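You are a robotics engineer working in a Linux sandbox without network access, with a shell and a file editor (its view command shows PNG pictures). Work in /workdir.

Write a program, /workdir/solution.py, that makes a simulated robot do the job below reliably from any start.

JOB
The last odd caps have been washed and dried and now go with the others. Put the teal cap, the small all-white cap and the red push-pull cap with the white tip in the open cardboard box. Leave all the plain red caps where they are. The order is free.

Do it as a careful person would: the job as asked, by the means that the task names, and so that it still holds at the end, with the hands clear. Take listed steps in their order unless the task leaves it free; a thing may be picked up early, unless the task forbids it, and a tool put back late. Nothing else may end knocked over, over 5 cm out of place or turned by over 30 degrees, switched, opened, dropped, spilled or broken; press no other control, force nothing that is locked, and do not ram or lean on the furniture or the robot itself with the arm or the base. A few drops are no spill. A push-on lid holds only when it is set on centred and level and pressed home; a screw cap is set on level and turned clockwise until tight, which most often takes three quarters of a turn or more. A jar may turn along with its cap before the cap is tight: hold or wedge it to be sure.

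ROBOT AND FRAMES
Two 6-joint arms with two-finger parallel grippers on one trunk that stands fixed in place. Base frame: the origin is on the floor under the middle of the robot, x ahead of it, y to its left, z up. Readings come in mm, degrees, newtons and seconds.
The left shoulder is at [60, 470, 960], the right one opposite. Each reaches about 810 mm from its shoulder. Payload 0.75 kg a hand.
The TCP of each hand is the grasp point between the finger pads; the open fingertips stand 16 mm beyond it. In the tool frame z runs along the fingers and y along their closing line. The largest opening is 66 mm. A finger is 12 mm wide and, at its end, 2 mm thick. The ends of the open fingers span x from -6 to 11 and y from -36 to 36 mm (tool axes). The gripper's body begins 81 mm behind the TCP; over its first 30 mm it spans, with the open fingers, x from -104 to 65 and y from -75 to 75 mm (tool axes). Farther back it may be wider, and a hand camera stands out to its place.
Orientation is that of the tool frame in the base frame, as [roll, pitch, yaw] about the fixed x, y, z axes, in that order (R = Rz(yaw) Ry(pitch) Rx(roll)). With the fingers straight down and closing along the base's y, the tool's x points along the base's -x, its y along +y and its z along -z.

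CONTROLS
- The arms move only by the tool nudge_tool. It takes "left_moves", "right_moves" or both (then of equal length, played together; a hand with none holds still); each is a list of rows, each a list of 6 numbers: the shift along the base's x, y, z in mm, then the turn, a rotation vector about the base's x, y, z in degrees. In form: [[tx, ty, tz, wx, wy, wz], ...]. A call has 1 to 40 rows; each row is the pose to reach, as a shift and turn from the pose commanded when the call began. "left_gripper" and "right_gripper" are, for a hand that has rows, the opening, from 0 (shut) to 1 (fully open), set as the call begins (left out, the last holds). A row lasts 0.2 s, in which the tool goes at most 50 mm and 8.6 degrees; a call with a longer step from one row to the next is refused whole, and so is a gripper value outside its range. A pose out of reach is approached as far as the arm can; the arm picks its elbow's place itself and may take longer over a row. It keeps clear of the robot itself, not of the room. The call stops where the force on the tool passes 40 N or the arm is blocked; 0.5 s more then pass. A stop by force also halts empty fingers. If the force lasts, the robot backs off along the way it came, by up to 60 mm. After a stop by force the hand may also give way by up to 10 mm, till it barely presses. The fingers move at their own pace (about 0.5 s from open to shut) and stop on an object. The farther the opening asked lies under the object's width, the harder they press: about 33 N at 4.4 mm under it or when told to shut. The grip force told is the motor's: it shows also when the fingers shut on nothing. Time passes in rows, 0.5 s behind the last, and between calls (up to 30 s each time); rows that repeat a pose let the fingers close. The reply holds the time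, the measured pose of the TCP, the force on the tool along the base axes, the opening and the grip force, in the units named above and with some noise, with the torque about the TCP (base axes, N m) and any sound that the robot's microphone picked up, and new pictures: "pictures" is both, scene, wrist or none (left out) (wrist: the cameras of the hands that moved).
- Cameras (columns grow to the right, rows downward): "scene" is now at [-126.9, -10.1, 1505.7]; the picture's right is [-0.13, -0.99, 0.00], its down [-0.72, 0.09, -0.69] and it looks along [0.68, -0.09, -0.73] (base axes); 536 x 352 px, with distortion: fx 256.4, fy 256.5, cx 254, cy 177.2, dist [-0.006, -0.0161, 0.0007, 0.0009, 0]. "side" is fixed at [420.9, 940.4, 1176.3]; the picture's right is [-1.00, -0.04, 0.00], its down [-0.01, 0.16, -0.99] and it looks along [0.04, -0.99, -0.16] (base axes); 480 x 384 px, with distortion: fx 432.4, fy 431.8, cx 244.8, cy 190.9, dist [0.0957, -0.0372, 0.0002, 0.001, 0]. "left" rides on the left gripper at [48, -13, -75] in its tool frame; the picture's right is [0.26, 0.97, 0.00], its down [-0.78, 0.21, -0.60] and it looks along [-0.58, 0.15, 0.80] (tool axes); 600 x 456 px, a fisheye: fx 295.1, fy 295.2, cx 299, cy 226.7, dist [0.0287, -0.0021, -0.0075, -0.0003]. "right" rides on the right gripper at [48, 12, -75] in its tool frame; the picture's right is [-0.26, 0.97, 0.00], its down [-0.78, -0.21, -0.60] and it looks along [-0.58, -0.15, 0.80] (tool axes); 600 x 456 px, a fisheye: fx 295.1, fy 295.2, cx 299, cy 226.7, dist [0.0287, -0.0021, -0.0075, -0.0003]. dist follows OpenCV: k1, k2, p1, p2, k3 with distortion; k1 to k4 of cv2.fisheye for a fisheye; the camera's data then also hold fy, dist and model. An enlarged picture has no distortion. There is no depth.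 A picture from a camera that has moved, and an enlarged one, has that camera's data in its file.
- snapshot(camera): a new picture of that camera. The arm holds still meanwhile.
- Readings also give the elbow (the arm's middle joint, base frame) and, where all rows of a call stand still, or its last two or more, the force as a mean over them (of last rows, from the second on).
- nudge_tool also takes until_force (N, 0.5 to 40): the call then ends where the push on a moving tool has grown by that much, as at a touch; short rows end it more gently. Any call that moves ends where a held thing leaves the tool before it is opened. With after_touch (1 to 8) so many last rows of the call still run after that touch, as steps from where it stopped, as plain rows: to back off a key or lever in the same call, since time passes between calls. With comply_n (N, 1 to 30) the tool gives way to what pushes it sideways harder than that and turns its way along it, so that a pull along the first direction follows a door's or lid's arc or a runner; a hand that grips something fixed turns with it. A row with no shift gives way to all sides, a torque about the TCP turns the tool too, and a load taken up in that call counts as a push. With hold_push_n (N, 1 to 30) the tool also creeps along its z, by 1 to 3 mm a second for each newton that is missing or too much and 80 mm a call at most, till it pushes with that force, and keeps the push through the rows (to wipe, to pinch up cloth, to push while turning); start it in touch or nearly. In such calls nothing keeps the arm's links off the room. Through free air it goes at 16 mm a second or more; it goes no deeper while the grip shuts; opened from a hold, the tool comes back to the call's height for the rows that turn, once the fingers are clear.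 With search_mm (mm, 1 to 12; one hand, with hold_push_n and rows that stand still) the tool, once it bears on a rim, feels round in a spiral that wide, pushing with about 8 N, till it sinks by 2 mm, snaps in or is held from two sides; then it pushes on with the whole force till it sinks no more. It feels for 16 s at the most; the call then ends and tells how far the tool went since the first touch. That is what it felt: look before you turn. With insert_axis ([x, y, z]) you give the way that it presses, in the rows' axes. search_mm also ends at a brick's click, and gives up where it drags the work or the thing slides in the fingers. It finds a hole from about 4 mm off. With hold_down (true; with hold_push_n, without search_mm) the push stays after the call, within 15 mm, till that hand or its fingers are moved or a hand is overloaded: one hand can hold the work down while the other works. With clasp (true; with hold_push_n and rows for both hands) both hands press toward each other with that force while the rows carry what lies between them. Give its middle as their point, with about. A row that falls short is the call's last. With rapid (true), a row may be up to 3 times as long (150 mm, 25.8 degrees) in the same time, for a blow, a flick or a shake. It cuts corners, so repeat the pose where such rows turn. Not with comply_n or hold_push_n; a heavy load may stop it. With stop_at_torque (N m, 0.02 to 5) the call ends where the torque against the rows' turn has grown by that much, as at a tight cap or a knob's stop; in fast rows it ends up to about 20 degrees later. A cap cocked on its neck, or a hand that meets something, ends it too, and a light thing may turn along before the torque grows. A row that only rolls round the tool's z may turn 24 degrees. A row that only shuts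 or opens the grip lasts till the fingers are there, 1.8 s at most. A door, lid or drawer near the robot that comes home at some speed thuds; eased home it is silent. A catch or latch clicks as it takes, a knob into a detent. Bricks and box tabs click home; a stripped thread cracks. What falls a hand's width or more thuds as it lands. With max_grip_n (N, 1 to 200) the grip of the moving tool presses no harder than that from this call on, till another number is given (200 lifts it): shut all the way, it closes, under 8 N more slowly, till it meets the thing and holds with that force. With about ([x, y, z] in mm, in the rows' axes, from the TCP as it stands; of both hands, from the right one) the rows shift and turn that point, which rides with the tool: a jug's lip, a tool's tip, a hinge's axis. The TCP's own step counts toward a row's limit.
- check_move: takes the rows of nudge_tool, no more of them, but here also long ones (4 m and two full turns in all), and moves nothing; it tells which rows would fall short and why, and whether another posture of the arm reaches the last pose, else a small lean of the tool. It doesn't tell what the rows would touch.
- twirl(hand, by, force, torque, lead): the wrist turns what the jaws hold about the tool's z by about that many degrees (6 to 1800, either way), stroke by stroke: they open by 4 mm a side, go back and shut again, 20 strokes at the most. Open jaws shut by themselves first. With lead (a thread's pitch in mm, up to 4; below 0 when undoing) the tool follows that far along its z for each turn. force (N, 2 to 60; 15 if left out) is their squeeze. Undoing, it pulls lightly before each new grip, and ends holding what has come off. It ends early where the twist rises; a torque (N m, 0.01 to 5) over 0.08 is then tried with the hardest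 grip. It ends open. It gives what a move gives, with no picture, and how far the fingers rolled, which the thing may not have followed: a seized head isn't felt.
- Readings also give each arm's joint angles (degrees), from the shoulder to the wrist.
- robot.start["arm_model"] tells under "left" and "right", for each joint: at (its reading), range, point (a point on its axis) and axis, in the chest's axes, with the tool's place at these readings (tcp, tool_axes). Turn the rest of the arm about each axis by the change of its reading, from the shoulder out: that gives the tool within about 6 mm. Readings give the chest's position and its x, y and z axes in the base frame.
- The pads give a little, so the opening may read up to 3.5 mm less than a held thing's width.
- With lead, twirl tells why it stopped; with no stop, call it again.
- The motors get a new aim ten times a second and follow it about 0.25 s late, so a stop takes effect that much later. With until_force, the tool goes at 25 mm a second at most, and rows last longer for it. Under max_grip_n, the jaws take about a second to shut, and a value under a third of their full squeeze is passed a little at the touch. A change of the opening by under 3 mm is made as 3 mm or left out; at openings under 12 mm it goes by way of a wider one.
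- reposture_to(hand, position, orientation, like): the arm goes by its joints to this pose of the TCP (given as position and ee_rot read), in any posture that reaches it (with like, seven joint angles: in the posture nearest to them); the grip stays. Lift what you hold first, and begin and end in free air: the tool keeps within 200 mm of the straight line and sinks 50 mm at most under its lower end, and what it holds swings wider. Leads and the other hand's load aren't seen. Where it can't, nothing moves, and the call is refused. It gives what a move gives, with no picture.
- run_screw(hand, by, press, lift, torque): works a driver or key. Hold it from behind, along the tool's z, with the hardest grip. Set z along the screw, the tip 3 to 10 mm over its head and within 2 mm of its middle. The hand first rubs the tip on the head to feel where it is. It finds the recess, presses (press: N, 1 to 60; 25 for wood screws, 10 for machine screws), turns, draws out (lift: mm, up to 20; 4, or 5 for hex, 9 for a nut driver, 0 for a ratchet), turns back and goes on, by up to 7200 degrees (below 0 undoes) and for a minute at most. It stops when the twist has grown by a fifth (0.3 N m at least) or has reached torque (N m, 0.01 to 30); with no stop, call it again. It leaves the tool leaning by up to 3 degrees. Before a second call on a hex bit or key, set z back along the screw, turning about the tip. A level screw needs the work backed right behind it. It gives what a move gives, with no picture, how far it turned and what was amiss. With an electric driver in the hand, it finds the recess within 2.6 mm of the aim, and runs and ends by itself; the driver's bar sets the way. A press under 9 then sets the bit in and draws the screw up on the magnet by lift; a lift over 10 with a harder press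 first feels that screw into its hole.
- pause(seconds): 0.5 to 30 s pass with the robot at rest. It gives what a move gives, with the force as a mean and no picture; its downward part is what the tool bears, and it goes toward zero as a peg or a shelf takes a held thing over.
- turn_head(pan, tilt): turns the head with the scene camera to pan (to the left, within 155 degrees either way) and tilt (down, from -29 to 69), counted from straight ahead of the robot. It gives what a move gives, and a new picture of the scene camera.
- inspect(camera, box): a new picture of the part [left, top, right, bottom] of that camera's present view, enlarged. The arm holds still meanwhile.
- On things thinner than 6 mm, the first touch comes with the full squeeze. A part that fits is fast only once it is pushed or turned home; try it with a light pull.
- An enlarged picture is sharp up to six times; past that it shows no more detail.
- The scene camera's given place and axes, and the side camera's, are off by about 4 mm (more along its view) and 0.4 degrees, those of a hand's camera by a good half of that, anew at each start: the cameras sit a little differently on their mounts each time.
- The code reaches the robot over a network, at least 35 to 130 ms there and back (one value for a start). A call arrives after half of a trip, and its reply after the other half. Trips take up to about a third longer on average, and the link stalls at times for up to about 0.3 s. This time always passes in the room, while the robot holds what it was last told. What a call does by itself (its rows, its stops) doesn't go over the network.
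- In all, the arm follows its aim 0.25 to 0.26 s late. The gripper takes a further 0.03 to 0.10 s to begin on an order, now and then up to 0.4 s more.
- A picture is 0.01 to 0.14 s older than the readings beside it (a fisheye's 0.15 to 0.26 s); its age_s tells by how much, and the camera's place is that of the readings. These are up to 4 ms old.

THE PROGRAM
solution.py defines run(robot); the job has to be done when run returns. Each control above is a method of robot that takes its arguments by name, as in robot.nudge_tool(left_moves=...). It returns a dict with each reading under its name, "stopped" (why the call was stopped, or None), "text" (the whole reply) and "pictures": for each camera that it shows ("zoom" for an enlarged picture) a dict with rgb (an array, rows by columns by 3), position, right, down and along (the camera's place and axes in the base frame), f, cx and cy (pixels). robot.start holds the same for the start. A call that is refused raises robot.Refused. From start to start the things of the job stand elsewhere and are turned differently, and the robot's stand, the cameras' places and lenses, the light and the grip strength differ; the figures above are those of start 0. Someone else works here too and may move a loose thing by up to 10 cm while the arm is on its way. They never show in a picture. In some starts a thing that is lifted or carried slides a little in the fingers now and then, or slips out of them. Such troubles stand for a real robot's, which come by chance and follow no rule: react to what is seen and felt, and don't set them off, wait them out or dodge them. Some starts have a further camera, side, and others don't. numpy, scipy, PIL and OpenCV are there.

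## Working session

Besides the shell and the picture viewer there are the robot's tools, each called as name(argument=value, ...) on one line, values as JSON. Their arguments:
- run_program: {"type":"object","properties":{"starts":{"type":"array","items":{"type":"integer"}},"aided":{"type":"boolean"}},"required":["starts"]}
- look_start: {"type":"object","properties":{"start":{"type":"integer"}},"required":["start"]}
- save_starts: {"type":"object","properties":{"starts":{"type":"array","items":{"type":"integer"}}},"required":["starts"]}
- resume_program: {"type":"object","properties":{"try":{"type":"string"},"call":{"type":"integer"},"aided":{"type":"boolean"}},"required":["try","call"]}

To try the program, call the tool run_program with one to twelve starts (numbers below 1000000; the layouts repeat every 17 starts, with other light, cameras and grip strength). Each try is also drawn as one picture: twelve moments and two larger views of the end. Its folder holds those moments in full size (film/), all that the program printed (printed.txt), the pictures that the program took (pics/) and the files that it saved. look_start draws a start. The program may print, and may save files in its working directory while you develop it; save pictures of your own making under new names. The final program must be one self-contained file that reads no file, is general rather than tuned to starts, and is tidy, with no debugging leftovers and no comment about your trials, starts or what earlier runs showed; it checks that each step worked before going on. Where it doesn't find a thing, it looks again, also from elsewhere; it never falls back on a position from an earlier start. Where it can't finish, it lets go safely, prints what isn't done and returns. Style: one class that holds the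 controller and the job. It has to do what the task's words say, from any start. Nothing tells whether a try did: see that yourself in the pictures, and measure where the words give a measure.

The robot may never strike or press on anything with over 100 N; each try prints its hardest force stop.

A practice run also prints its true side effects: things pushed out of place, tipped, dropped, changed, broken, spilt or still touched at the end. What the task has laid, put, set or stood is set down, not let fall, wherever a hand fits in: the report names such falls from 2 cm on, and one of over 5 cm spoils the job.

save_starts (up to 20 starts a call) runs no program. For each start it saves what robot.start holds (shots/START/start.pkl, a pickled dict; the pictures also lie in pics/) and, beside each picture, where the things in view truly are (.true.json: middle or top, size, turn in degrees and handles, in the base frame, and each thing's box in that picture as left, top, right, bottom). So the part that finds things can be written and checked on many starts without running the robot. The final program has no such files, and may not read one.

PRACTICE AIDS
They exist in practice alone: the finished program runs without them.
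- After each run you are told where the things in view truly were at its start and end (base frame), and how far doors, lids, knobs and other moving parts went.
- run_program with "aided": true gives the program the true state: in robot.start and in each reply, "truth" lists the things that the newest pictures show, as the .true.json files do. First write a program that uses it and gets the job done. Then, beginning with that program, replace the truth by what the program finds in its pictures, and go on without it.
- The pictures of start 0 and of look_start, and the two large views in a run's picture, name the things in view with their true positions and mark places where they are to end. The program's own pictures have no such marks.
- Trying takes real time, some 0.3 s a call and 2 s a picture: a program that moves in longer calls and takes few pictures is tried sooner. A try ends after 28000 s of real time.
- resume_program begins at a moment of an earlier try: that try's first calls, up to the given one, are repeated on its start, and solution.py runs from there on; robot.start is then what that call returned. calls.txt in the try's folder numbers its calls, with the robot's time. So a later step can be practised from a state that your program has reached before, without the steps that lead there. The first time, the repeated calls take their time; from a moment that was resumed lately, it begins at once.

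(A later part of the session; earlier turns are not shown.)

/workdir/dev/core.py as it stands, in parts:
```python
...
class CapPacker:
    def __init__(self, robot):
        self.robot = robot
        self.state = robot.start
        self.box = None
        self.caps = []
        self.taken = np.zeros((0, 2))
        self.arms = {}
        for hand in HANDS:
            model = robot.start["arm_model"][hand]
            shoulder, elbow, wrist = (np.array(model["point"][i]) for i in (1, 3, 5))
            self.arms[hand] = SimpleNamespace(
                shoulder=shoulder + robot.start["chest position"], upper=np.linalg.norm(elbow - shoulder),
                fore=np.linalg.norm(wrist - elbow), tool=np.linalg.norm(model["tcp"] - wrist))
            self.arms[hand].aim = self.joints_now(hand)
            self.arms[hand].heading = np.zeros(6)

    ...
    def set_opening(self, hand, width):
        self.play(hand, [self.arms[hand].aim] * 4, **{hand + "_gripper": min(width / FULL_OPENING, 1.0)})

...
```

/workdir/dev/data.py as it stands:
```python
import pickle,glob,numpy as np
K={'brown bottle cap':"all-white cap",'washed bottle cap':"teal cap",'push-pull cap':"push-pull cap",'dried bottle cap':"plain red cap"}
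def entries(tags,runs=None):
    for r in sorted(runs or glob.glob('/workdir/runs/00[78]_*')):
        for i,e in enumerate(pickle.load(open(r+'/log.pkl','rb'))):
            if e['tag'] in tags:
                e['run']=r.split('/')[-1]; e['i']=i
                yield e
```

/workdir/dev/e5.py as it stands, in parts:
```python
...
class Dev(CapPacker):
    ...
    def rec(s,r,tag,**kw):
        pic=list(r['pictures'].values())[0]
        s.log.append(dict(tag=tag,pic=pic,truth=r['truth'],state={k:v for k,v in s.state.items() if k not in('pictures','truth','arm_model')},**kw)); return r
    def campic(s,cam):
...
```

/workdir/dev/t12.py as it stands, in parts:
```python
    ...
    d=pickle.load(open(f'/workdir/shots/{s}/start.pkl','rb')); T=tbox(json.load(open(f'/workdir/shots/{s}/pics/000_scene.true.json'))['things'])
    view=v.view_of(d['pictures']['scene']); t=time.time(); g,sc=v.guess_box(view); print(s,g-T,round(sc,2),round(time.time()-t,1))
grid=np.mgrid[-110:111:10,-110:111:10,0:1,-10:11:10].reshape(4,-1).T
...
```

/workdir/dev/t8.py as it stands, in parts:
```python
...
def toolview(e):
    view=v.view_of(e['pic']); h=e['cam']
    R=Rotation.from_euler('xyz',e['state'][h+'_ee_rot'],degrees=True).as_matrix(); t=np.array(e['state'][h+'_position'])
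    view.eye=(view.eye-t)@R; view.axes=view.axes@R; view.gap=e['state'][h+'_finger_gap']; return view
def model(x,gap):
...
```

View /workdir/pics/a.png

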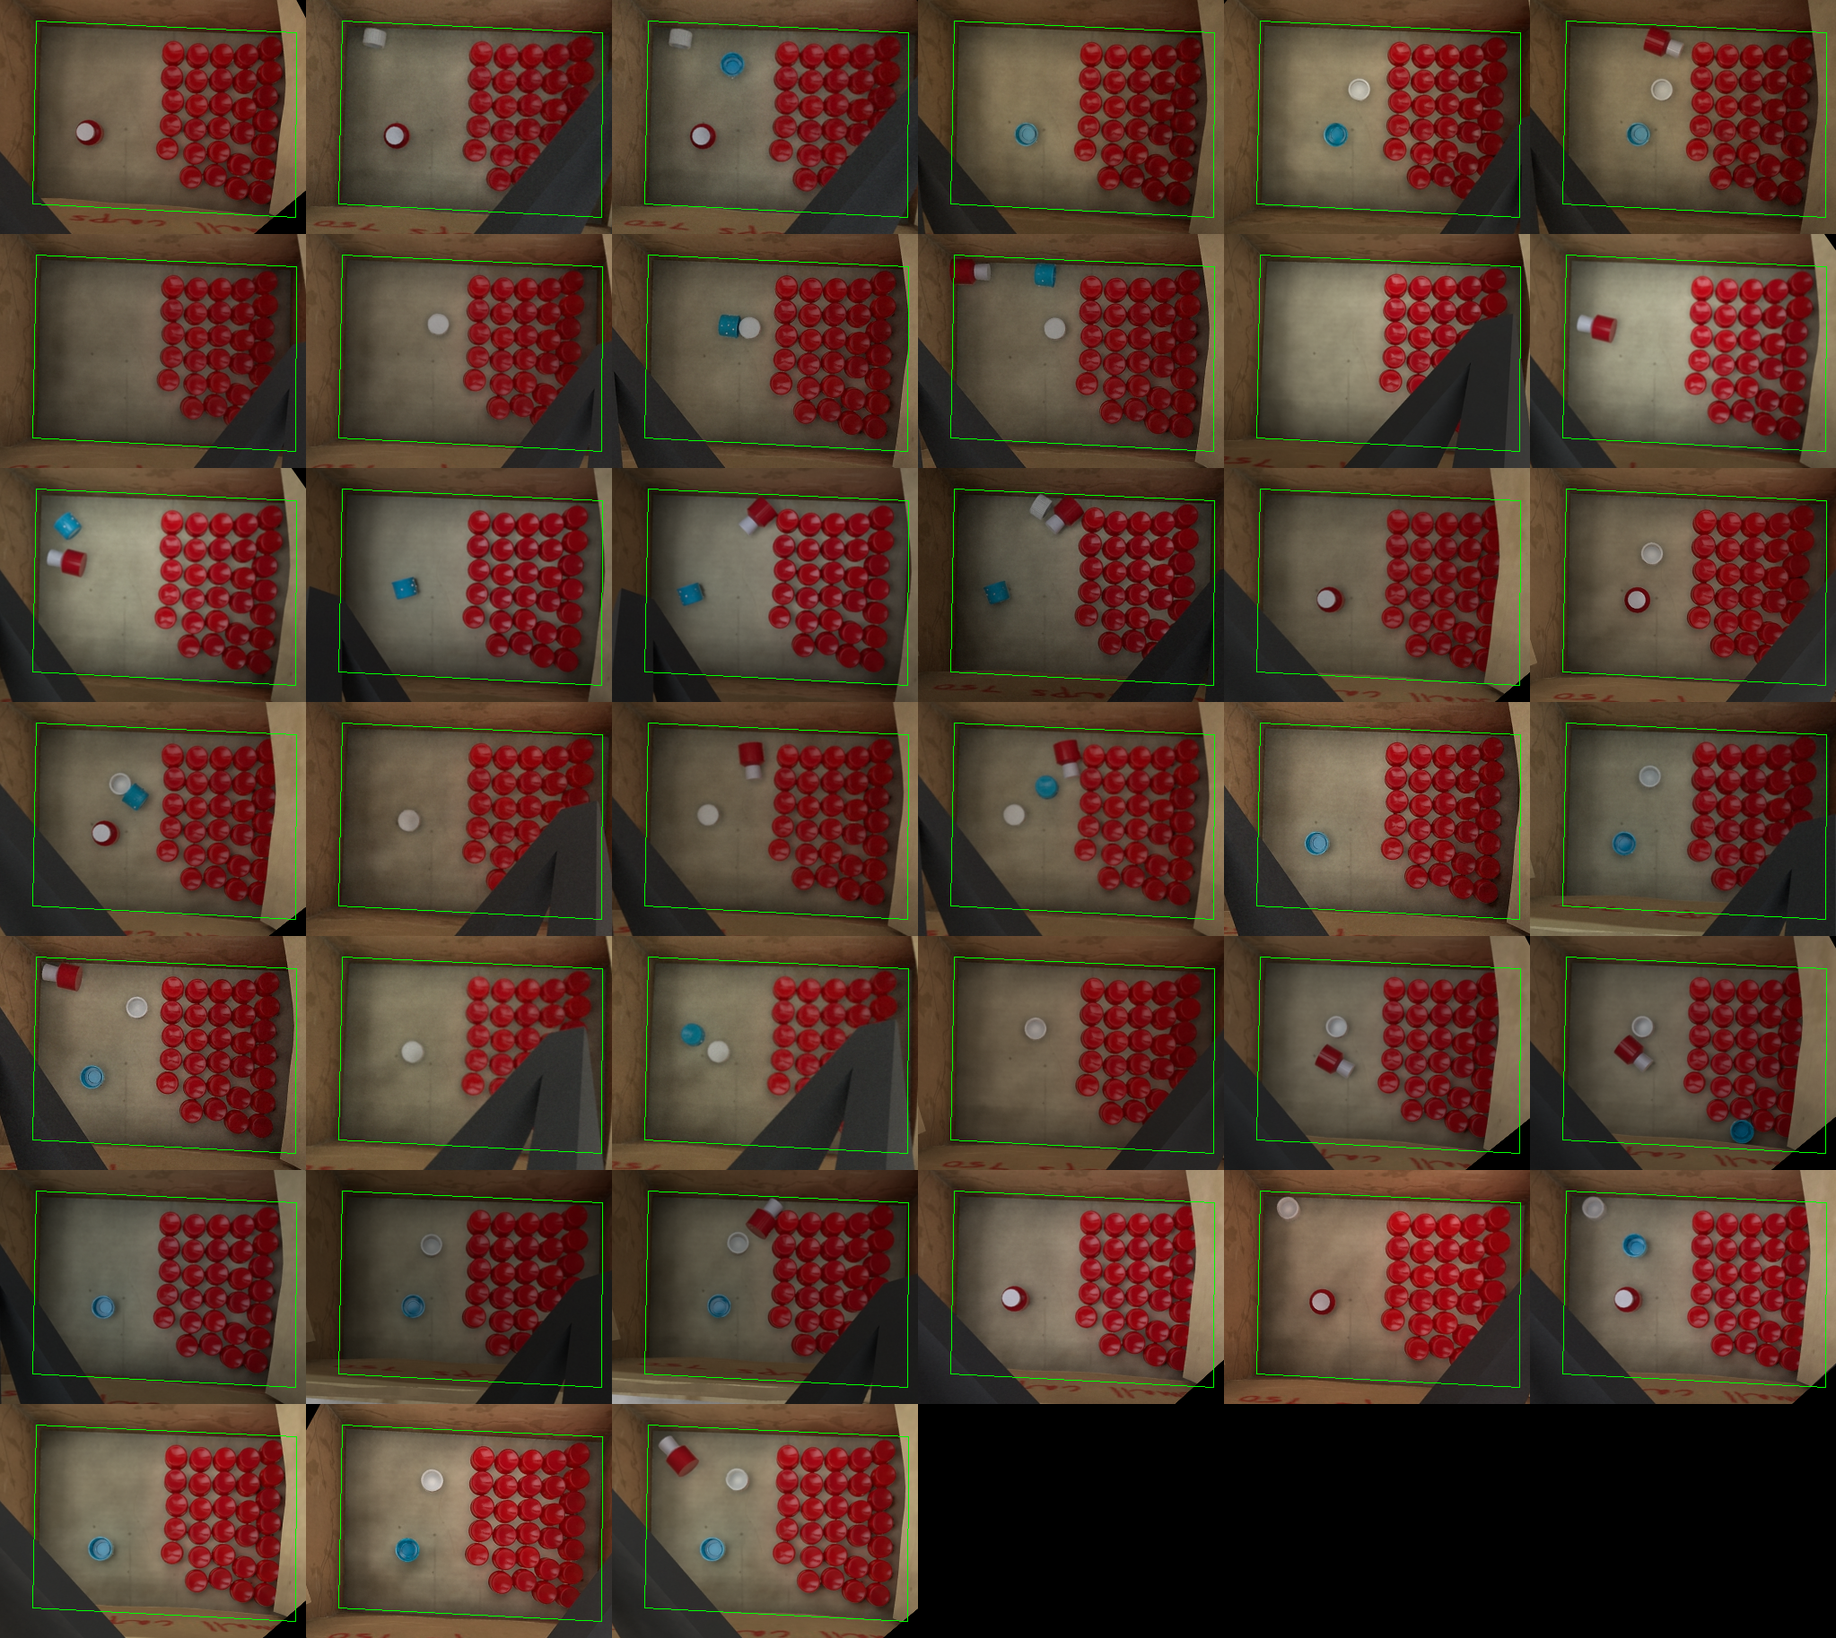

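```bash
cd /workdir && cp sol/main.py dev/main_old.py && cat > sol/main.py <<'E'
"""Put the teal cap, the all-white cap and the push-pull cap into the open cardboard box.

The box and the caps are found by fitting their edges to enlarged pictures. A cap is approached along the
fingers while the hand camera measures it against the fingertips. The arms cannot reach down into the tall box,
so the hand lets go as low as it fits, over bare floor, and then looks in. Units are mm and degrees.
"""
from types import SimpleNamespace

import cv2
import numpy as np
from scipy.spatial.transform import Rotation

UP = np.array([0.0, 0.0, 1.0])
HANDS = {"left": 1, "right": -1}

# A cap is a solid of revolution: rows of (height, radius) from its open end.
WHITE, TEAL, PUSH_PULL, PLAIN = "all-white cap", "teal cap", "push-pull cap", "plain red cap"
WANTED = (WHITE, TEAL, PUSH_PULL)
PROFILES = {
    PUSH_PULL: np.array([[0, 13.8], [20.5, 13.8], [25.2, 8.3], [38.8, 9.0]]),
    PLAIN: np.array([[0, 12.6], [18.3, 11.6], [19.4, 10.6]]),
    TEAL: np.array([[0, 12.6], [18.3, 11.6], [19.4, 10.6]]),
    WHITE: np.array([[0, 12.0], [16.0, 11.7]]),
}
LOOK_ALIKES = {PUSH_PULL: PLAIN, PLAIN: PUSH_PULL}
RESTING_AXES = np.array([UP] + [[np.cos(a), np.sin(a), 0] for a in np.radians(np.arange(0, 360, 20))])

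# The box in its own frame, which stands on the table. Corners: near left, near right, far right, far left.
BOX_FOOT = np.array([[-97, 134, 0], [-112, -159, 0], [94, -160, 0], [107, 130, 0]], float)
BOX_RIM = np.array([[-80, 140, 288], [-90, -126, 290], [112, -139, 287], [125, 137, 287]], float)
BOX_OUTLINE = np.array([*BOX_FOOT[:2], *BOX_RIM[1:], [33, 166, 288], BOX_RIM[0], BOX_FOOT[0]])
FLOOR_EDGE = np.array([[-70, 130, 4], [103, 126, 4], [94, -100, 4]], float)
FLOOR_SPOTS = np.mgrid[-90:95:3, -150:125:3, 4:5].reshape(3, -1).T
BOX_HEIGHT, FLAP_WIDTH = 295.0, 28.0

# The hand in the tool frame. A finger's y counts from its pad; balls are (x, y, z, radius).
FULL_OPENING, RELEASE_OPENING = 66.0, 46.0
FINGERTIP, TIP_HALF_WIDTH = np.array([3.0, 0.0, 16.0]), 5.0
FINGER_EDGE = np.array([[12.1, 9.7, -4], [7.9, 1.4, 16], [7.9, 0, 16], [-1.8, 0, 16], [-4.4, 0, -4]])
FINGER_BALLS = np.array([
    [2, 1, 12, 4], [4, 1, 12, 4], [-2, 2, 0, 5], [8, 2, 0, 5], [-6, 6, -15, 7], [12, 6, -15, 7],
    [-10, 11, -32, 10], [16, 11, -32, 10], [-12, 15, -50, 12], [21, 15, -50, 12], [2, 16, -66, 14]], float)
BODY_BALLS = np.array(
    [[x, y, -85, 17] for x in (-18, 18) for y in (-32, 0, 32)]
    + [[x, y, -85, 15] for x in (-10, 10) for y in (-63, 63)]
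    + [[52, y, -77, 14] for y in (-12, 12)]
    + [[x, y, z, 21] for x, z in ((-68, -119), (-91, -107)) for y in (-8, 8)]
    + [[0, 0, -120, 32], [-5, 0, -160, 38], [0, 0, -200, 36]], float)

# The arm's joints: shoulder yaw, shoulder pitch, elbow, forearm roll, wrist pitch, wrist roll.
JOINT_LOW = np.array([-120, -70, 22, -130, 12, -168])
JOINT_HIGH = np.array([120, 78, 160, 130, 122, 168])
JOINT_LAG = np.array([0.1, 0.95, 0.3, 0.0, 0.1, 0.0])
FOREARM_TO_TOOL = np.array([[0.0, 0.0, 1.0], [0.0, 1.0, 0.0], [-1.0, 0.0, 0.0]])
FOREARM_RADIUS = 45.0
TRUNK_CORNER = np.array([180.0, 835.0])
HOME = np.array([240.0, 0.0, 210.0])
TILT_ERROR = 0.08

# Seeing: the faintest edge that counts, and the least match (0 to 1) that is believed.
FAINT_EDGE = 0.01
BOX_MATCH, CANDIDATE_MATCH, CAP_MATCH = 0.12, 0.4, 0.48

# Moving: steps per row, and the stops of an approach as (way left to the grasp, radius searched for the cap).
BRISK, GENTLE = 30.0, 12.0
APPROACH = ((80, 30), (35, 10), (10, 4))
TIP_HEIGHT, TIP_OVERSHOOT, BACK_OFF = 5.0, 6.0, 25.0
MOST_ATTEMPTS = 12


class CapPacker:
    """Sees the box and the caps, moves the arms, and carries the job through."""

    def __init__(self, robot):
        self.robot = robot
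        self.state = robot.start
        self.random = np.random.default_rng(0)
        self.head = self.view_of(robot.start["pictures"]["scene"])
        self.box = None  # x, y, height of the table, yaw
        self.caps = []  # those last seen on the table
        self.misses = []  # grasps that failed
        self.released, self.packed = set(), set()  # let go over the box, and seen inside it
        self.bare, self.taken = np.zeros((2, len(FLOOR_SPOTS)), bool)
        self.arms = {}
        for hand in HANDS:
            model = robot.start["arm_model"][hand]
            shoulder, elbow, wrist = (np.array(model["point"][i]) for i in (1, 3, 5))
            self.arms[hand] = SimpleNamespace(
                shoulder=shoulder + robot.start["chest position"], upper=np.linalg.norm(elbow - shoulder),
                fore=np.linalg.norm(wrist - elbow), tool=np.linalg.norm(model["tcp"] - wrist))
            self.reset_aim(hand)

    # The job

    def run(self):
        """Do the job, leave the hands clear and tell how it stands."""
        try:
            if self.find_box():
                self.pack_caps()
            else:
                print("The cardboard box was not found.")
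        except self.robot.Refused as refusal:
            print("The robot refused a call:", refusal)
        for hand in HANDS:
            self.park(hand)
        for kind in WANTED:
            if kind in self.packed:
                print(f"The {kind} is in the box.")
            elif kind in self.released:
                print(f"The {kind} was let go over the box, but was not seen inside it.")
            else:
                print(f"Not done: the {kind} is not in the box.")

    def pack_caps(self):
        """Map the floor of the box, then fetch one cap after the other, looking afresh before each attempt."""
        for hand in HANDS:
            if not self.bare.any():
                self.look_inside(hand)
                self.park(hand)
        for _ in range(MOST_ATTEMPTS):
            grasp = self.next_grasp()
            if grasp is None:
                return
            try:
                if self.pick(grasp) and self.deliver(grasp):
                    self.look_inside(grasp.hand)
                else:
                    self.misses.append(grasp)
            finally:
                self.let_go(grasp)
            self.park(grasp.hand)

    def next_grasp(self):
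        """The best grasp of a cap that is still to be packed, or None if no look shows one."""
        for camera, place in self.viewpoints():
            if self.packed.issuperset(WANTED):
                return None
            self.survey(camera, place)
            hands = [hand for hand in HANDS if self.plan_release(hand)]
            grasps = [self.plan_grasp(hand, cap) for hand in hands for cap in self.caps if cap.kind in WANTED]
            if any(grasps):
                return max(filter(None, grasps), key=lambda grasp: grasp.merit)
        return None

    def viewpoints(self):
        """Yield cameras and the places they are to look at, moving farther afield while a cap is missing."""
        self.box_stayed()
        yield "scene", self.box_to_base([-170, -40, 0])
        for hand in HANDS:
            if not self.packed.issuperset(WANTED):
                self.look_inside(hand)
                self.park(hand)
        if (self.packed | self.released).issuperset(WANTED):
            return
        for offset in ([-150, 200, 0], [-150, -350, 0]):
            yield "scene", self.box_to_base(offset)
        for hand, side in HANDS.items():
            if self.swing(hand, self.overhead(self.box_to_base([-200, 280 * side, 0])), self.tool_axes(-20 * side, 15)):
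                try:
                    yield hand, self.box_to_base([-80, 230 * side, 0])
                finally:
                    self.park(hand)

    def pick(self, grasp):
        """Approach the cap, correcting the aim at each stop, and grip it. True if it is held."""
        hand, axes, cap = grasp.hand, grasp.axes, grasp.cap
        self.released.discard(cap.kind)
        self.set_opening(hand, grasp.opening)
        hover = self.grasp_point(cap, axes) - APPROACH[0][0] * axes[:, 2]
        if not (self.swing(hand, self.overhead(hover), axes) and self.box_stayed() and self.slide(hand, hover, axes)):
            return False
        for (_, reach), (way_left, _) in zip(APPROACH, APPROACH[1:] + ((0, 0),)):
            cap = self.sight(hand, cap, reach)
            if cap is None:
                return False
            grasp.point = self.grasp_point(cap, axes)
            if not self.slide(hand, grasp.point - way_left * axes[:, 2], axes, GENTLE, 2 + way_left / 10):
                return False
        self.set_opening(hand, 0)
        length, width = PROFILES[cap.kind][-1, 0], 2 * PROFILES[cap.kind][0, 1]
        return min(length, width) - 5 < self.state[hand + "_finger_gap"] < max(length, width) + 3

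    def deliver(self, grasp):
        """Carry the held cap to the mouth of the box and let it go there. False if it was lost or kept."""
        hand = grasp.hand
        for _ in range(4):
            release = self.plan_release(hand)
            if not (release and self.holds(hand)):
                return False
            if (self.rise(hand) and self.holds(hand)
                    and self.swing(hand, self.overhead(release.point), release.axes) and self.box_stayed()
                    and self.slide(hand, release.point, release.axes, GENTLE, 6) and self.holds(hand)):
                self.set_opening(hand, RELEASE_OPENING)
                self.released.add(grasp.cap.kind)
                return True
        return False

    def let_go(self, grasp):
        """Empty the hand. A cap that it still holds is first set down where it came from."""
        hand, axes = grasp.hand, grasp.axes
        for _ in range(3):
            if self.holds(hand) and np.linalg.norm(self.pose(hand)[0] - grasp.point) > 10:
                foot = grasp.point - BACK_OFF * axes[:, 2]
                if self.rise(hand) and self.swing(hand, self.overhead(foot), axes) and self.slide(hand, foot, axes):
                    self.slide(hand, grasp.point, axes, GENTLE, 2)
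        if self.arms[hand].shut:
            self.set_opening(hand, grasp.opening)

    def holds(self, hand):
        """Whether the fingers are shut on something."""
        return self.arms[hand].shut and self.state[hand + "_finger_gap"] > 8

    # Looking for things

    def find_box(self):
        """Find the box and the table's height, turning the head while it is not seen."""
        for pan in (None, 0, 30, -30, 60, -60):
            if pan is not None:
                self.turn_head(pan, 45)
            self.box = self.guess_box(self.head)
            for hand in HANDS:
                self.park(hand)
            self.box, match = self.measure_box(self.box[None], 2)
            if match > BOX_MATCH:
                return True
        return False

    def box_stayed(self):
        """Check that the box still stands where it stood. If it was moved, take its new place."""
        shifts = np.mgrid[-110:111:10, -110:111:10, 0:1, -20:21:10].reshape(4, -1).T
        box, match = self.measure_box(self.box + shifts, 0)
        if match < BOX_MATCH or np.linalg.norm((box - self.box) * [1, 1, 0, 3]) < 12:
            return True
        self.box = box
        return False

    def measure_box(self, poses, rise):
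        """Fit the box's outline to an enlarged picture from the head."""
        view = self.enlarge("scene", self.box[:3] + BOX_HEIGHT / 2 * UP, 300)
        return self.fit_border(view, self.brownness(view), BOX_OUTLINE, poses, rise)

    def survey(self, camera, place):
        """List the caps on the table round a place. The white one comes last, as the others have pale parts."""
        view = self.enlarge(camera, place, 300)
        behind_box = np.zeros(view.rgb.shape[:2], np.float32)
        corners = self.pixels(view, self.box_to_base(np.vstack([BOX_FOOT, BOX_RIM])))
        cv2.fillConvexPoly(behind_box, cv2.convexHull(corners.astype(np.int32)), 1)
        spots = place + np.mgrid[-200:201:3, -300:301:3, 0:1].reshape(3, -1).T
        spots = spots[self.sample(behind_box, self.pixels(view, spots[:, None]))[:, 0] == 0]
        self.caps = []
        for kind in PROFILES:
            for near in () if kind in self.packed else self.cap_candidates(view, kind, spots):
                ray = self.unit(near - view.eye)
                if any(np.linalg.norm(np.cross(cap.middle - view.eye, ray)) < 24 for cap in self.caps):
                    continue
                cap = self.recognise(self.enlarge(camera, near, 150), kind, near, RESTING_AXES, 10, 3)
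                if cap:
                    cap.middle += ray * (place[2] + self.rest_height(kind, cap.axis) - cap.middle[2]) / ray[2]
                    self.caps.append(cap)
                    if kind in WANTED:
                        break

    def sight(self, hand, cap, reach):
        """Measure a cap from close by, relative to the fingers as the same picture shows them."""
        point, axes = self.pose(hand)
        view = self.enlarge(hand, point + axes @ FINGERTIP, 52)
        edge = FINGER_EDGE + [0, self.state[hand + "_finger_gap"] / 2, 0]
        points, strokes = self.strokes_along([edge @ axes.T, edge * [1, -1, 1] @ axes.T], 2)
        shift = np.zeros(3)
        for blur in (5, 2):
            shift, _ = self.climb(lambda shifts: self.edge_match(view, blur, point + points + shifts[:, None], strokes),
                                  shift, np.full(3, 0.4 * blur))
        view.eye -= shift
        first_look = reach == APPROACH[0][1]
        return self.recognise(view, cap.kind, cap.middle, RESTING_AXES if first_look else [cap.axis], reach, reach / 2)

    def look_inside(self, hand):
        """Look at the floor of the box: note where it is bare and which of the wanted caps lie on it."""
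        lookout = self.plan_lookout(hand)
        if not (lookout and self.rise(hand) and self.set_opening(hand, FULL_OPENING) and self.swing(hand, *lookout)):
            return
        view = self.enlarge(hand, self.box[:3], 200)
        shifts = np.mgrid[-50:51:5, -50:51:5, 0:1, -6:7:3].reshape(4, -1).T
        seen, _ = self.fit_border(view, np.maximum(self.brownness(view), 0.22), FLOOR_EDGE, self.box + shifts, 0)
        turn = Rotation.from_euler("z", seen[3], degrees=True).as_matrix()
        view.eye, view.axes = (view.eye - seen[:3]) @ turn, view.axes @ turn
        self.read_floor(view)

    def read_floor(self, view):
        """Update the floor's map and the packed caps from a view that is given in the box's frame."""
        pixels = self.pixels(view, FLOOR_SPOTS[:, None] + 8 * UP)
        blob = cv2.getStructuringElement(cv2.MORPH_ELLIPSE, (11, 11))
        red = cv2.morphologyEx(self.colour_mask(view, PLAIN), cv2.MORPH_OPEN, blob)
        self.taken |= self.sample(red, pixels)[:, 0] > 0.5
        self.bare |= self.sample(self.brownness(view), pixels)[:, 0] > 0.05
        for kind in WANTED:
            for near in self.cap_candidates(view, kind, FLOOR_SPOTS):
                cap = self.recognise(view, kind, near, RESTING_AXES, 6, 8)
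                if cap:
                    self.packed.add(kind)
                    self.taken |= np.linalg.norm(FLOOR_SPOTS - cap.middle, axis=1) < 12
                    break

    # Cameras

    def turn_head(self, pan, tilt):
        """Turn the head and keep its new picture."""
        self.head = self.view_of(self.robot.turn_head(pan=float(pan), tilt=float(tilt))["pictures"]["scene"])

    def enlarge(self, camera, point, radius):
        """An enlarged view of what lies within the radius of a point. The head turns to it if need be."""
        if camera in HANDS:
            (now, axes_now), (then, axes_then) = self.pose(camera), self.pose(camera, self.robot.start)
            whole = self.view_of(self.robot.start["pictures"][camera])
            local = whole.axes @ (then + axes_then @ axes_now.T @ (point - now) - whole.eye)
            depth = np.linalg.norm(local) * np.sinc(np.arccos(self.unit(local)[2]) / np.pi)
        else:
            x, y, z = ray = self.unit(point - self.head.eye)
            if ray @ self.head.axes[2] < np.cos(np.radians(28)):
                self.turn_head(np.degrees(np.arctan2(y, x)), np.clip(-np.degrees(np.arcsin(z)), 0, 65))
            whole = self.head
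            local = whole.axes @ (point - whole.eye)
            depth = local[2]
        size = np.array(whole.rgb.shape[1::-1])
        middle = np.clip(whole.centre + whole.focal * local[:2] / depth, 20, size - 20)
        half = whole.focal * radius / depth
        part = np.r_[np.maximum(middle - half, 0), np.minimum(middle + half, size)]
        return self.view_of(self.robot.inspect(camera=camera, box=part.tolist())["pictures"]["zoom"])

    @staticmethod
    def view_of(picture):
        """A picture with its pinhole camera, and a store for what is derived from it."""
        return SimpleNamespace(
            rgb=picture["rgb"].astype(np.float32), eye=np.array(picture["position"], float), focal=picture["f"],
            axes=np.array([picture["right"], picture["down"], picture["along"]], float),
            centre=np.array([picture["cx"], picture["cy"]]), fields={})

    @staticmethod
    def pixels(view, points):
        """Where points appear in a view."""
        local = (points - view.eye) @ view.axes.T
        return local[..., :2] / np.maximum(local[..., 2:], 1.0) * view.focal + view.centre

    @staticmethod
    def sample(image, pixels):
        """An image's values at rows of pixels, zero outside it."""
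        rows = pixels.astype(np.float32)
        return np.concatenate([cv2.remap(image, rows[i:i + 30000], None, cv2.INTER_LINEAR)
                               for i in range(0, len(rows), 30000)])

    # Fitting shapes to pictures

    @staticmethod
    def unit(vectors):
        """The vectors scaled to length one."""
        return vectors / np.linalg.norm(vectors, axis=-1, keepdims=True)

    def climb(self, score, start, spread, rounds=8, count=160):
        """The best-scoring parameters near the start and their score, by rounds of ever closer random trials."""
        best, spread = np.array(start, float), np.diag(np.square(spread))
        for _ in range(rounds):
            trials = np.vstack([best, self.random.multivariate_normal(best, spread, count)])
            scores = score(trials)
            elite = trials[np.argsort(-scores)[:count // 10]]
            best, spread = elite[0], 0.15 * spread + (elite - elite[0]).T @ (elite - elite[0]) / len(elite)
        return best, scores.max()

    @staticmethod
    def strokes_along(lines, step):
        """Cut polylines into short strokes: their middles and their vectors."""
        points, strokes = [], []
        for line in lines:
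            for start, end in zip(line, line[1:]):
                count = int(np.linalg.norm(end - start) / step) + 1
                points.append(np.linspace(start, end, 2 * count + 1)[1::2])
                strokes.append(np.tile((end - start) / count, (count, 1)))
        return np.vstack(points), np.vstack(strokes)

    @staticmethod
    def edge_field(view, blur):
        """The direction of the edge at each pixel as a doubled angle; faint edges count nearly like strong ones."""
        blur = max(round(blur, 1), 0.8)
        if blur not in view.fields:
            shade = cv2.GaussianBlur(np.log(view.rgb + 25), (0, 0), blur)
            across, down = (cv2.Sobel(shade, -1, x, 1 - x, scale=blur / 8) for x in (1, 0))
            field = np.stack([(down ** 2 - across ** 2).mean(2), (-2 * across * down).mean(2)], -1)
            strength = np.sqrt((across ** 2 + down ** 2).mean(2))[..., None] + 1e-9
            view.fields[blur] = field / (strength * (strength + FAINT_EDGE))
        return view.fields[blur]

    def edge_match(self, view, blur, points, strokes):
        """For each row of strokes, how well they run along the picture's edges."""
        at = self.pixels(view, points)
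        x, y = np.moveaxis(self.pixels(view, points + strokes / 100) - at, -1, 0)
        length = np.hypot(x, y) + 1e-9
        field = self.sample(self.edge_field(view, blur), at)
        return ((field[..., 0] * (x * x - y * y) + field[..., 1] * 2 * x * y) / length).sum(1) / length.sum(1)

    @staticmethod
    def brownness(view):
        """How much each pixel looks like cardboard."""
        red, green, blue = cv2.split(view.rgb)
        return np.clip(np.minimum(red - blue, 2 * (green - blue)) / (red + 20), 0, 0.5)

    def border_match(self, view, image, blur, line, poses):
        """For each pose of the box, how much higher the image is to the left of one of its lines than to the right."""
        points, strokes = self.strokes_along([line], 25)
        turns = Rotation.from_euler("z", -poses[:, 3:], degrees=True).as_matrix()
        at = self.pixels(view, points @ turns + poses[:, None, :3])
        run = self.pixels(view, (points + strokes / 100) @ turns + poses[:, None, :3]) - at
        length = np.linalg.norm(run, axis=-1) + 1e-9
        aside = run[..., ::-1] * [1, -1] * (1.2 * blur / length[..., None])
        image = cv2.GaussianBlur(image, (0, 0), blur)
        return np.average(self.sample(image, at + aside) - self.sample(image, at - aside), 1, length)

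    def fit_border(self, view, image, line, poses, rise):
        """Refine the best of these poses of the box; rise is how freely its height may change. Gives pose and match."""
        scale = view.focal / np.linalg.norm(poses[0, :3] - view.eye)
        pose = poses[self.border_match(view, image, 6 * scale, line, poses).argmax()]
        towards = (pose[:3] - view.eye) / (pose[2] - view.eye[2])
        moves = np.array([[1, 0, 0, 0], [0, 1, 0, 0], np.r_[rise * towards, 0], [0, 0, 0, 0.6]])
        for blur in (5, 2):
            step, match = self.climb(
                lambda steps: self.border_match(view, image, max(blur * scale, 1), line, pose + steps @ moves),
                np.zeros(4), np.full(4, blur), rounds=12)
            pose = pose + step @ moves
        return pose, match

    def guess_box(self, view):
        """The pose of the box that best explains the brownest patch of a whole picture."""
        brown = self.brownness(view)
        patch = cv2.GaussianBlur(brown, (0, 0), view.focal / 14) - cv2.GaussianBlur(brown, (0, 0), view.focal / 5)
        row, column = np.unravel_index(patch.argmax(), patch.shape)
        x, y, table, yaw = np.mgrid[-24:25:3, -24:25:3, 630:841:30, -30:31:10].reshape(4, -1)
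        rays = np.c_[np.c_[column + x, row + y] - view.centre, np.full(len(x), view.focal)] @ view.axes
        middles = view.eye + rays * ((table + BOX_HEIGHT / 2 - view.eye[2]) / rays[:, 2])[:, None]
        return self.fit_border(view, brown, BOX_OUTLINE, np.c_[middles[:, :2], table, yaw], 3)[0]

    @staticmethod
    def colour_mask(view, kind):
        """One where the picture has the colour of such a cap's body."""
        if kind not in view.fields:
            red, green, blue = cv2.split(cv2.GaussianBlur(view.rgb, (0, 0), 1.5))
            most, least = np.max([red, green, blue], 0), np.min([red, green, blue], 0)
            if kind == WHITE:
                mask = (least > 0.65 * most) & (most > 0.35 * np.percentile(most, 90))
            elif kind == TEAL:
                mask = red < 0.65 * np.minimum(green, blue) - 5
            else:
                mask = np.maximum(green, blue) < 0.5 * red - 5
            view.fields[kind] = mask.astype(np.float32)
        return view.fields[kind]

    @staticmethod
    def outline(profile, middles, axes, eye, count):
        """The edges that a cap shows to the eye in each pose: its visible rims, then its flanks, as strokes."""
        heights, radii = profile[:, 0] - profile[-1, 0] / 2, profile[:, 1]
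        along = ((eye - middles) * axes).sum(1, keepdims=True)
        front = eye - middles - along * axes
        distance = np.linalg.norm(front, axis=1, keepdims=True)
        frames = np.stack([front / distance, np.cross(axes, front / distance), axes], 1)
        normals = np.vstack([[0, -1], np.diff(profile, axis=0) * [1, -1], [0, 1]])
        angles = (np.arange(count) + 0.5) * 2 * np.pi / count
        cos, sin = np.cos(angles), np.sin(angles)
        points, strokes = [], []
        for i, (height, radius) in enumerate(zip(heights, radii)):
            facing = [out * (distance * cos - radius) + up * (along - height) > 0 for out, up in normals[i:i + 2]]
            seen = facing[0] | facing[1] if np.linalg.det(normals[i:i + 2]) > 0 else facing[0] & facing[1]
            points.append(np.tile(np.c_[radius * cos, radius * sin, np.full(count, height)], (len(seen), 1, 1)))
            strokes.append(seen[..., None] * np.c_[-sin, cos, np.zeros(count)] * radius * 2 * np.pi / count)
        for i, (out, up) in enumerate(normals[1:-1]):
            cos = (out * radii[i] - up * (along - heights[i])) / (out * distance)
            seen = np.abs(cos) < 1
            steps = int(np.hypot(out, up) * count / 80) + 1
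            for side in (-1, 1):
                outward = np.stack([cos, side * np.sqrt(seen * (1 - cos ** 2)), np.zeros_like(cos)], -1)
                stroke = np.repeat(out * UP - up * outward, steps, 1) / steps
                points.append(radii[i] * outward + heights[i] * UP + np.cumsum(stroke, 1) - stroke / 2)
                strokes.append(seen[..., None] * stroke)
        return middles[:, None] + np.concatenate(points, 1) @ frames, np.concatenate(strokes, 1) @ frames

    def cap_match(self, view, kind, middles, axes, blur, count=16):
        """For each pose of a cap, how well its edges match the view; zero where its colour is wrong."""
        profile = PROFILES[kind]
        axes = np.broadcast_to(axes, middles.shape)
        front = self.unit(np.cross(axes, np.cross(view.eye - middles, axes)))
        wall = self.body_middle(kind, middles, axes) + 0.8 * profile[0, 1] * front
        fits = self.sample(self.colour_mask(view, kind), self.pixels(view, wall[:, None]))[:, 0] > 0.5
        matches = np.zeros(len(middles))
        if fits.any():
            scale = view.focal / np.linalg.norm(middles.mean(0) - view.eye)
            edges = self.outline(profile, middles[fits], axes[fits], view.eye, count)
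            matches[fits] = self.edge_match(view, blur * scale, *edges)
        return matches

    @staticmethod
    def body_middle(kind, middle, axis):
        """The middle of a cap's wide part."""
        return middle + axis * (PROFILES[kind][1, 0] - PROFILES[kind][-1, 0]) / 2

    @staticmethod
    def rest_height(kind, axis):
        """How high a cap's middle is when it stands or lies."""
        return PROFILES[kind][-1, 0] / 2 if abs(axis[2]) > 0.7 else PROFILES[kind][0, 1]

    def cap_candidates(self, view, kind, spots):
        """The few places over these spots where such a cap most likely stands or lies, the best first."""
        axes = RESTING_AXES[np.r_[0, 1:(19 if kind == PUSH_PULL else 10):2]]
        middles = np.array([spots + self.rest_height(kind, axis) * UP for axis in axes])
        matches = np.array([self.cap_match(view, kind, places, axis, 1.4, 12) for places, axis in zip(middles, axes)])
        candidates = []
        while len(candidates) < 5 and matches.max() > CANDIDATE_MATCH:
            candidates.append(middles.reshape(-1, 3)[matches.argmax()])
            matches[np.linalg.norm(middles - candidates[-1], axis=-1) < 20] = 0
        return candidates

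    def fit_cap(self, view, kind, near, axes, reach, depth):
        """The best pose of a cap within reach of a line of sight; depth is the doubt about its distance."""
        ray = self.unit(near - view.eye)
        across = self.unit(np.cross(ray, view.axes[1]))
        frame = np.array([across, np.cross(ray, across), ray])
        grid = np.mgrid[-reach:reach + 1:2, -reach:reach + 1:2, 0:1].reshape(3, -1).T @ frame + near
        matches = np.array([self.cap_match(view, kind, grid, axis, 1.2) for axis in axes])
        pose, spot = np.unravel_index(matches.argmax(), matches.shape)
        frame[2] = self.unit(grid[spot] - view.eye) * depth
        side = self.unit(np.cross(axes[pose], ray))
        leans = np.radians(5) * np.array([side, np.cross(axes[pose], side)])

        def place(steps):
            return grid[spot] + steps[..., :3] @ frame, self.unit(axes[pose] + steps[..., 3:] @ leans)

        step = np.zeros(5)
        for blur in (0.9, 0.4):
            step, match = self.climb(
                lambda steps: self.cap_match(view, kind, *place(steps), blur, 36) - 0.015 * (steps[:, 2:] ** 2).sum(1),
                step, np.full(5, 1.2 * blur))
        middle, axis = place(step)
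        return SimpleNamespace(kind=kind, middle=middle, axis=axis, match=match)

    def recognise(self, view, kind, near, axes, reach, depth):
        """The cap of this kind near a place, or None if it matches badly or the other red cap matches better."""
        cap = self.fit_cap(view, kind, near, axes, reach, depth)
        if cap.match < CAP_MATCH:
            return None
        if kind in LOOK_ALIKES and self.fit_cap(view, LOOK_ALIKES[kind], cap.middle, axes, 10, depth).match > cap.match:
            return None
        return cap

    # Planning

    def box_to_base(self, points):
        """Points of the box's frame in the base frame."""
        return Rotation.from_euler("z", self.box[3], degrees=True).apply(points) + self.box[:3]

    def overhead(self, point):
        """The point raised to where the hand passes over the box."""
        return point + np.maximum(self.box[2] + BOX_HEIGHT + 65 - point[..., 2:], 0) * UP

    @staticmethod
    def outside_walls(points):
        """How far points of the box's frame lie outside its walls; negative within them."""
        distances = []
        for i in range(4):
            corners = np.array([BOX_FOOT[i - 1], BOX_FOOT[i], BOX_RIM[i], BOX_RIM[i - 1]])
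            normal = np.cross(corners[2] - corners[0], corners[3] - corners[1])
            distances.append((points - corners.mean(0)) @ normal / np.linalg.norm(normal))
        return np.max(distances, axis=0)

    def clearance(self, hand, joints, opening, caps=()):
        """For each posture, the gap from hand and forearm to the box, the trunk, the table and these caps."""
        points, axes, elbows = self.poses(hand, joints)
        finger = FINGER_BALLS + [0, opening / 2, 0, 0]
        balls = np.vstack([finger, finger * [1, -1, 1, 1], BODY_BALLS])
        centres = points[:, None] + balls[:, :3] @ axes.transpose(0, 2, 1)
        centres = np.concatenate([centres, np.linspace(centres[:, -1], elbows, 8, axis=1)[:, 1:]], 1)
        radii = np.r_[balls[:, 3] + TILT_ERROR * np.linalg.norm(balls[:, :3], axis=1), np.full(7, FOREARM_RADIUS)]
        local = (centres - self.box[:3]) @ Rotation.from_euler("z", self.box[3], degrees=True).as_matrix()
        wall = self.outside_walls(local)
        beside_wall = np.maximum(np.maximum(wall - 3, -wall - FLAP_WIDTH), 0)
        gaps = [np.hypot(beside_wall, np.maximum(local[..., 2] - BOX_HEIGHT, 0)),
                np.linalg.norm(np.maximum(centres[..., [0, 2]] - TRUNK_CORNER, 0), axis=-1),
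                np.where(np.arange(len(radii)) < 2 * len(finger), np.inf, local[..., 2])]
        for cap in caps:
            profile = PROFILES[cap.kind]
            along = np.abs((centres - cap.middle) @ cap.axis) - profile[-1, 0] / 2
            across = np.linalg.norm(np.cross(centres - cap.middle, cap.axis), axis=-1) - profile[0, 1]
            gaps.append(np.hypot(np.maximum(across, 0), np.maximum(along, 0)))
        return (np.min(gaps, axis=0) - radii).min(1)

    def room(self, hand, points, axes, opening, caps=()):
        """For each pose of the tool, its clearance (minus infinity if out of reach) and its joint angles."""
        joints = self.joints(hand, points, axes)
        reachable = np.all((joints > JOINT_LOW) & (joints < JOINT_HIGH), axis=1)
        room = np.full(len(joints), -np.inf)
        if reachable.any():
            room[reachable] = self.clearance(hand, joints[reachable], opening, caps)
        return room, joints

    def grasp_point(self, cap, axes):
        """Where the TCP goes so that the fingertips reach just past the cap's middle and stay off the table."""
        tip = self.body_middle(cap.kind, cap.middle, cap.axis) + TIP_OVERSHOOT * axes[..., 2]
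        table = cap.middle[2] - self.rest_height(cap.kind, cap.axis)
        tip[..., 2] = table + TIP_HEIGHT + TIP_HALF_WIDTH * np.abs(axes[..., 2, 0])
        return tip - axes @ FINGERTIP

    def plan_grasp(self, hand, cap):
        """The direction from which this hand best takes the cap, or None if it has no room."""
        others = [other for other in self.caps if other is not cap]
        opening = 2 * PROFILES[cap.kind][0, 1] + 20
        azimuth, tilt = np.mgrid[-120:121:7.5, 5:56:5].reshape(2, -1)
        axes = self.tool_axes(azimuth, tilt)
        points = self.grasp_point(cap, axes)
        stops = [(points - back * axes[..., 2], 0) for back in (0, 12, 40, 60)]
        for back, doubt in ((BACK_OFF, 0), (APPROACH[0][0], 12)):
            foot = points - back * axes[..., 2]
            stops += [(point, doubt) for point in np.linspace(foot, self.overhead(foot), 12)]
        room, ease = np.full((2, len(axes)), np.inf)
        for stop, doubt in stops:
            gaps, joints = self.room(hand, stop, axes, opening, others)
            room = np.minimum(room, gaps - doubt)
            ease = np.minimum(ease, -0.1 * np.maximum(55 - joints[:, 2], 0) - 0.03 * np.abs(joints[:, 3])
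                              - 0.15 * np.maximum(25 - joints[:, 4], 0))
        merit = np.minimum(room, 20) + ease - 0.15 * np.abs(tilt - 25)
        if abs(cap.axis[2]) < 0.7:
            merit -= 25 * np.abs(axes[..., 1] @ cap.axis)
        for miss in self.misses:
            if miss.cap.kind == cap.kind and np.linalg.norm(miss.cap.middle - cap.middle) < 15:
                merit -= 8 * np.exp(-8 * np.square(axes - miss.axes).sum((1, 2)))
        best = np.argmax(np.where(room > -5, merit, -np.inf))
        if room[best] <= -5:
            return None
        return SimpleNamespace(hand=hand, cap=cap, point=points[best], axes=axes[best], opening=opening,
                               merit=merit[best])

    def plan_release(self, hand):
        """The pose in the mouth of the box from which a cap lands and tumbles farthest from the caps inside."""
        inside = -self.outside_walls(FLOOR_SPOTS + 0.8 * BOX_HEIGHT * UP)
        free = np.minimum(np.linalg.norm(FLOOR_SPOTS[:, None] - FLOOR_SPOTS[self.taken], axis=-1).min(1, initial=60), 60)
        worth = np.where(inside > FLAP_WIDTH + 22, free + 20 * self.bare + 0.5 * np.minimum(inside, 65), -np.inf)
        coarse = np.flatnonzero(np.all(FLOOR_SPOTS[:, :2] % 12 == 6, axis=1))
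        spots = coarse[np.argsort(-worth[coarse])[:60]]
        spot, swerve, tilt, height = np.mgrid[:len(spots), -30:31:15, 30:76:7.5, -40:81:15].reshape(4, -1)
        spot = spots[spot.astype(int)]
        places = self.box_to_base(FLOOR_SPOTS[spot])
        x, y, _ = (places - self.arms[hand].shoulder).T
        azimuth = np.degrees(np.arctan2(y, x)) + swerve
        axes = self.tool_axes(azimuth, tilt)
        points = places + np.outer(BOX_HEIGHT + height, UP) - axes @ (FINGERTIP - TIP_OVERSHOOT * UP)
        room, _ = self.room(hand, points, axes, RELEASE_OPENING)
        room_above, joints = self.room(hand, self.overhead(points), axes, RELEASE_OPENING)
        room = np.minimum(room, room_above)
        merit = worth[spot] + 0.5 * np.minimum(room, 35) - 0.3 * height - 1.5 * np.maximum(40 - joints[:, 2], 0)
        merit[room < 20] = -np.inf
        best = merit.argmax()
        return SimpleNamespace(point=points[best], axes=axes[best]) if np.isfinite(merit[best]) else None

    def plan_lookout(self, hand):
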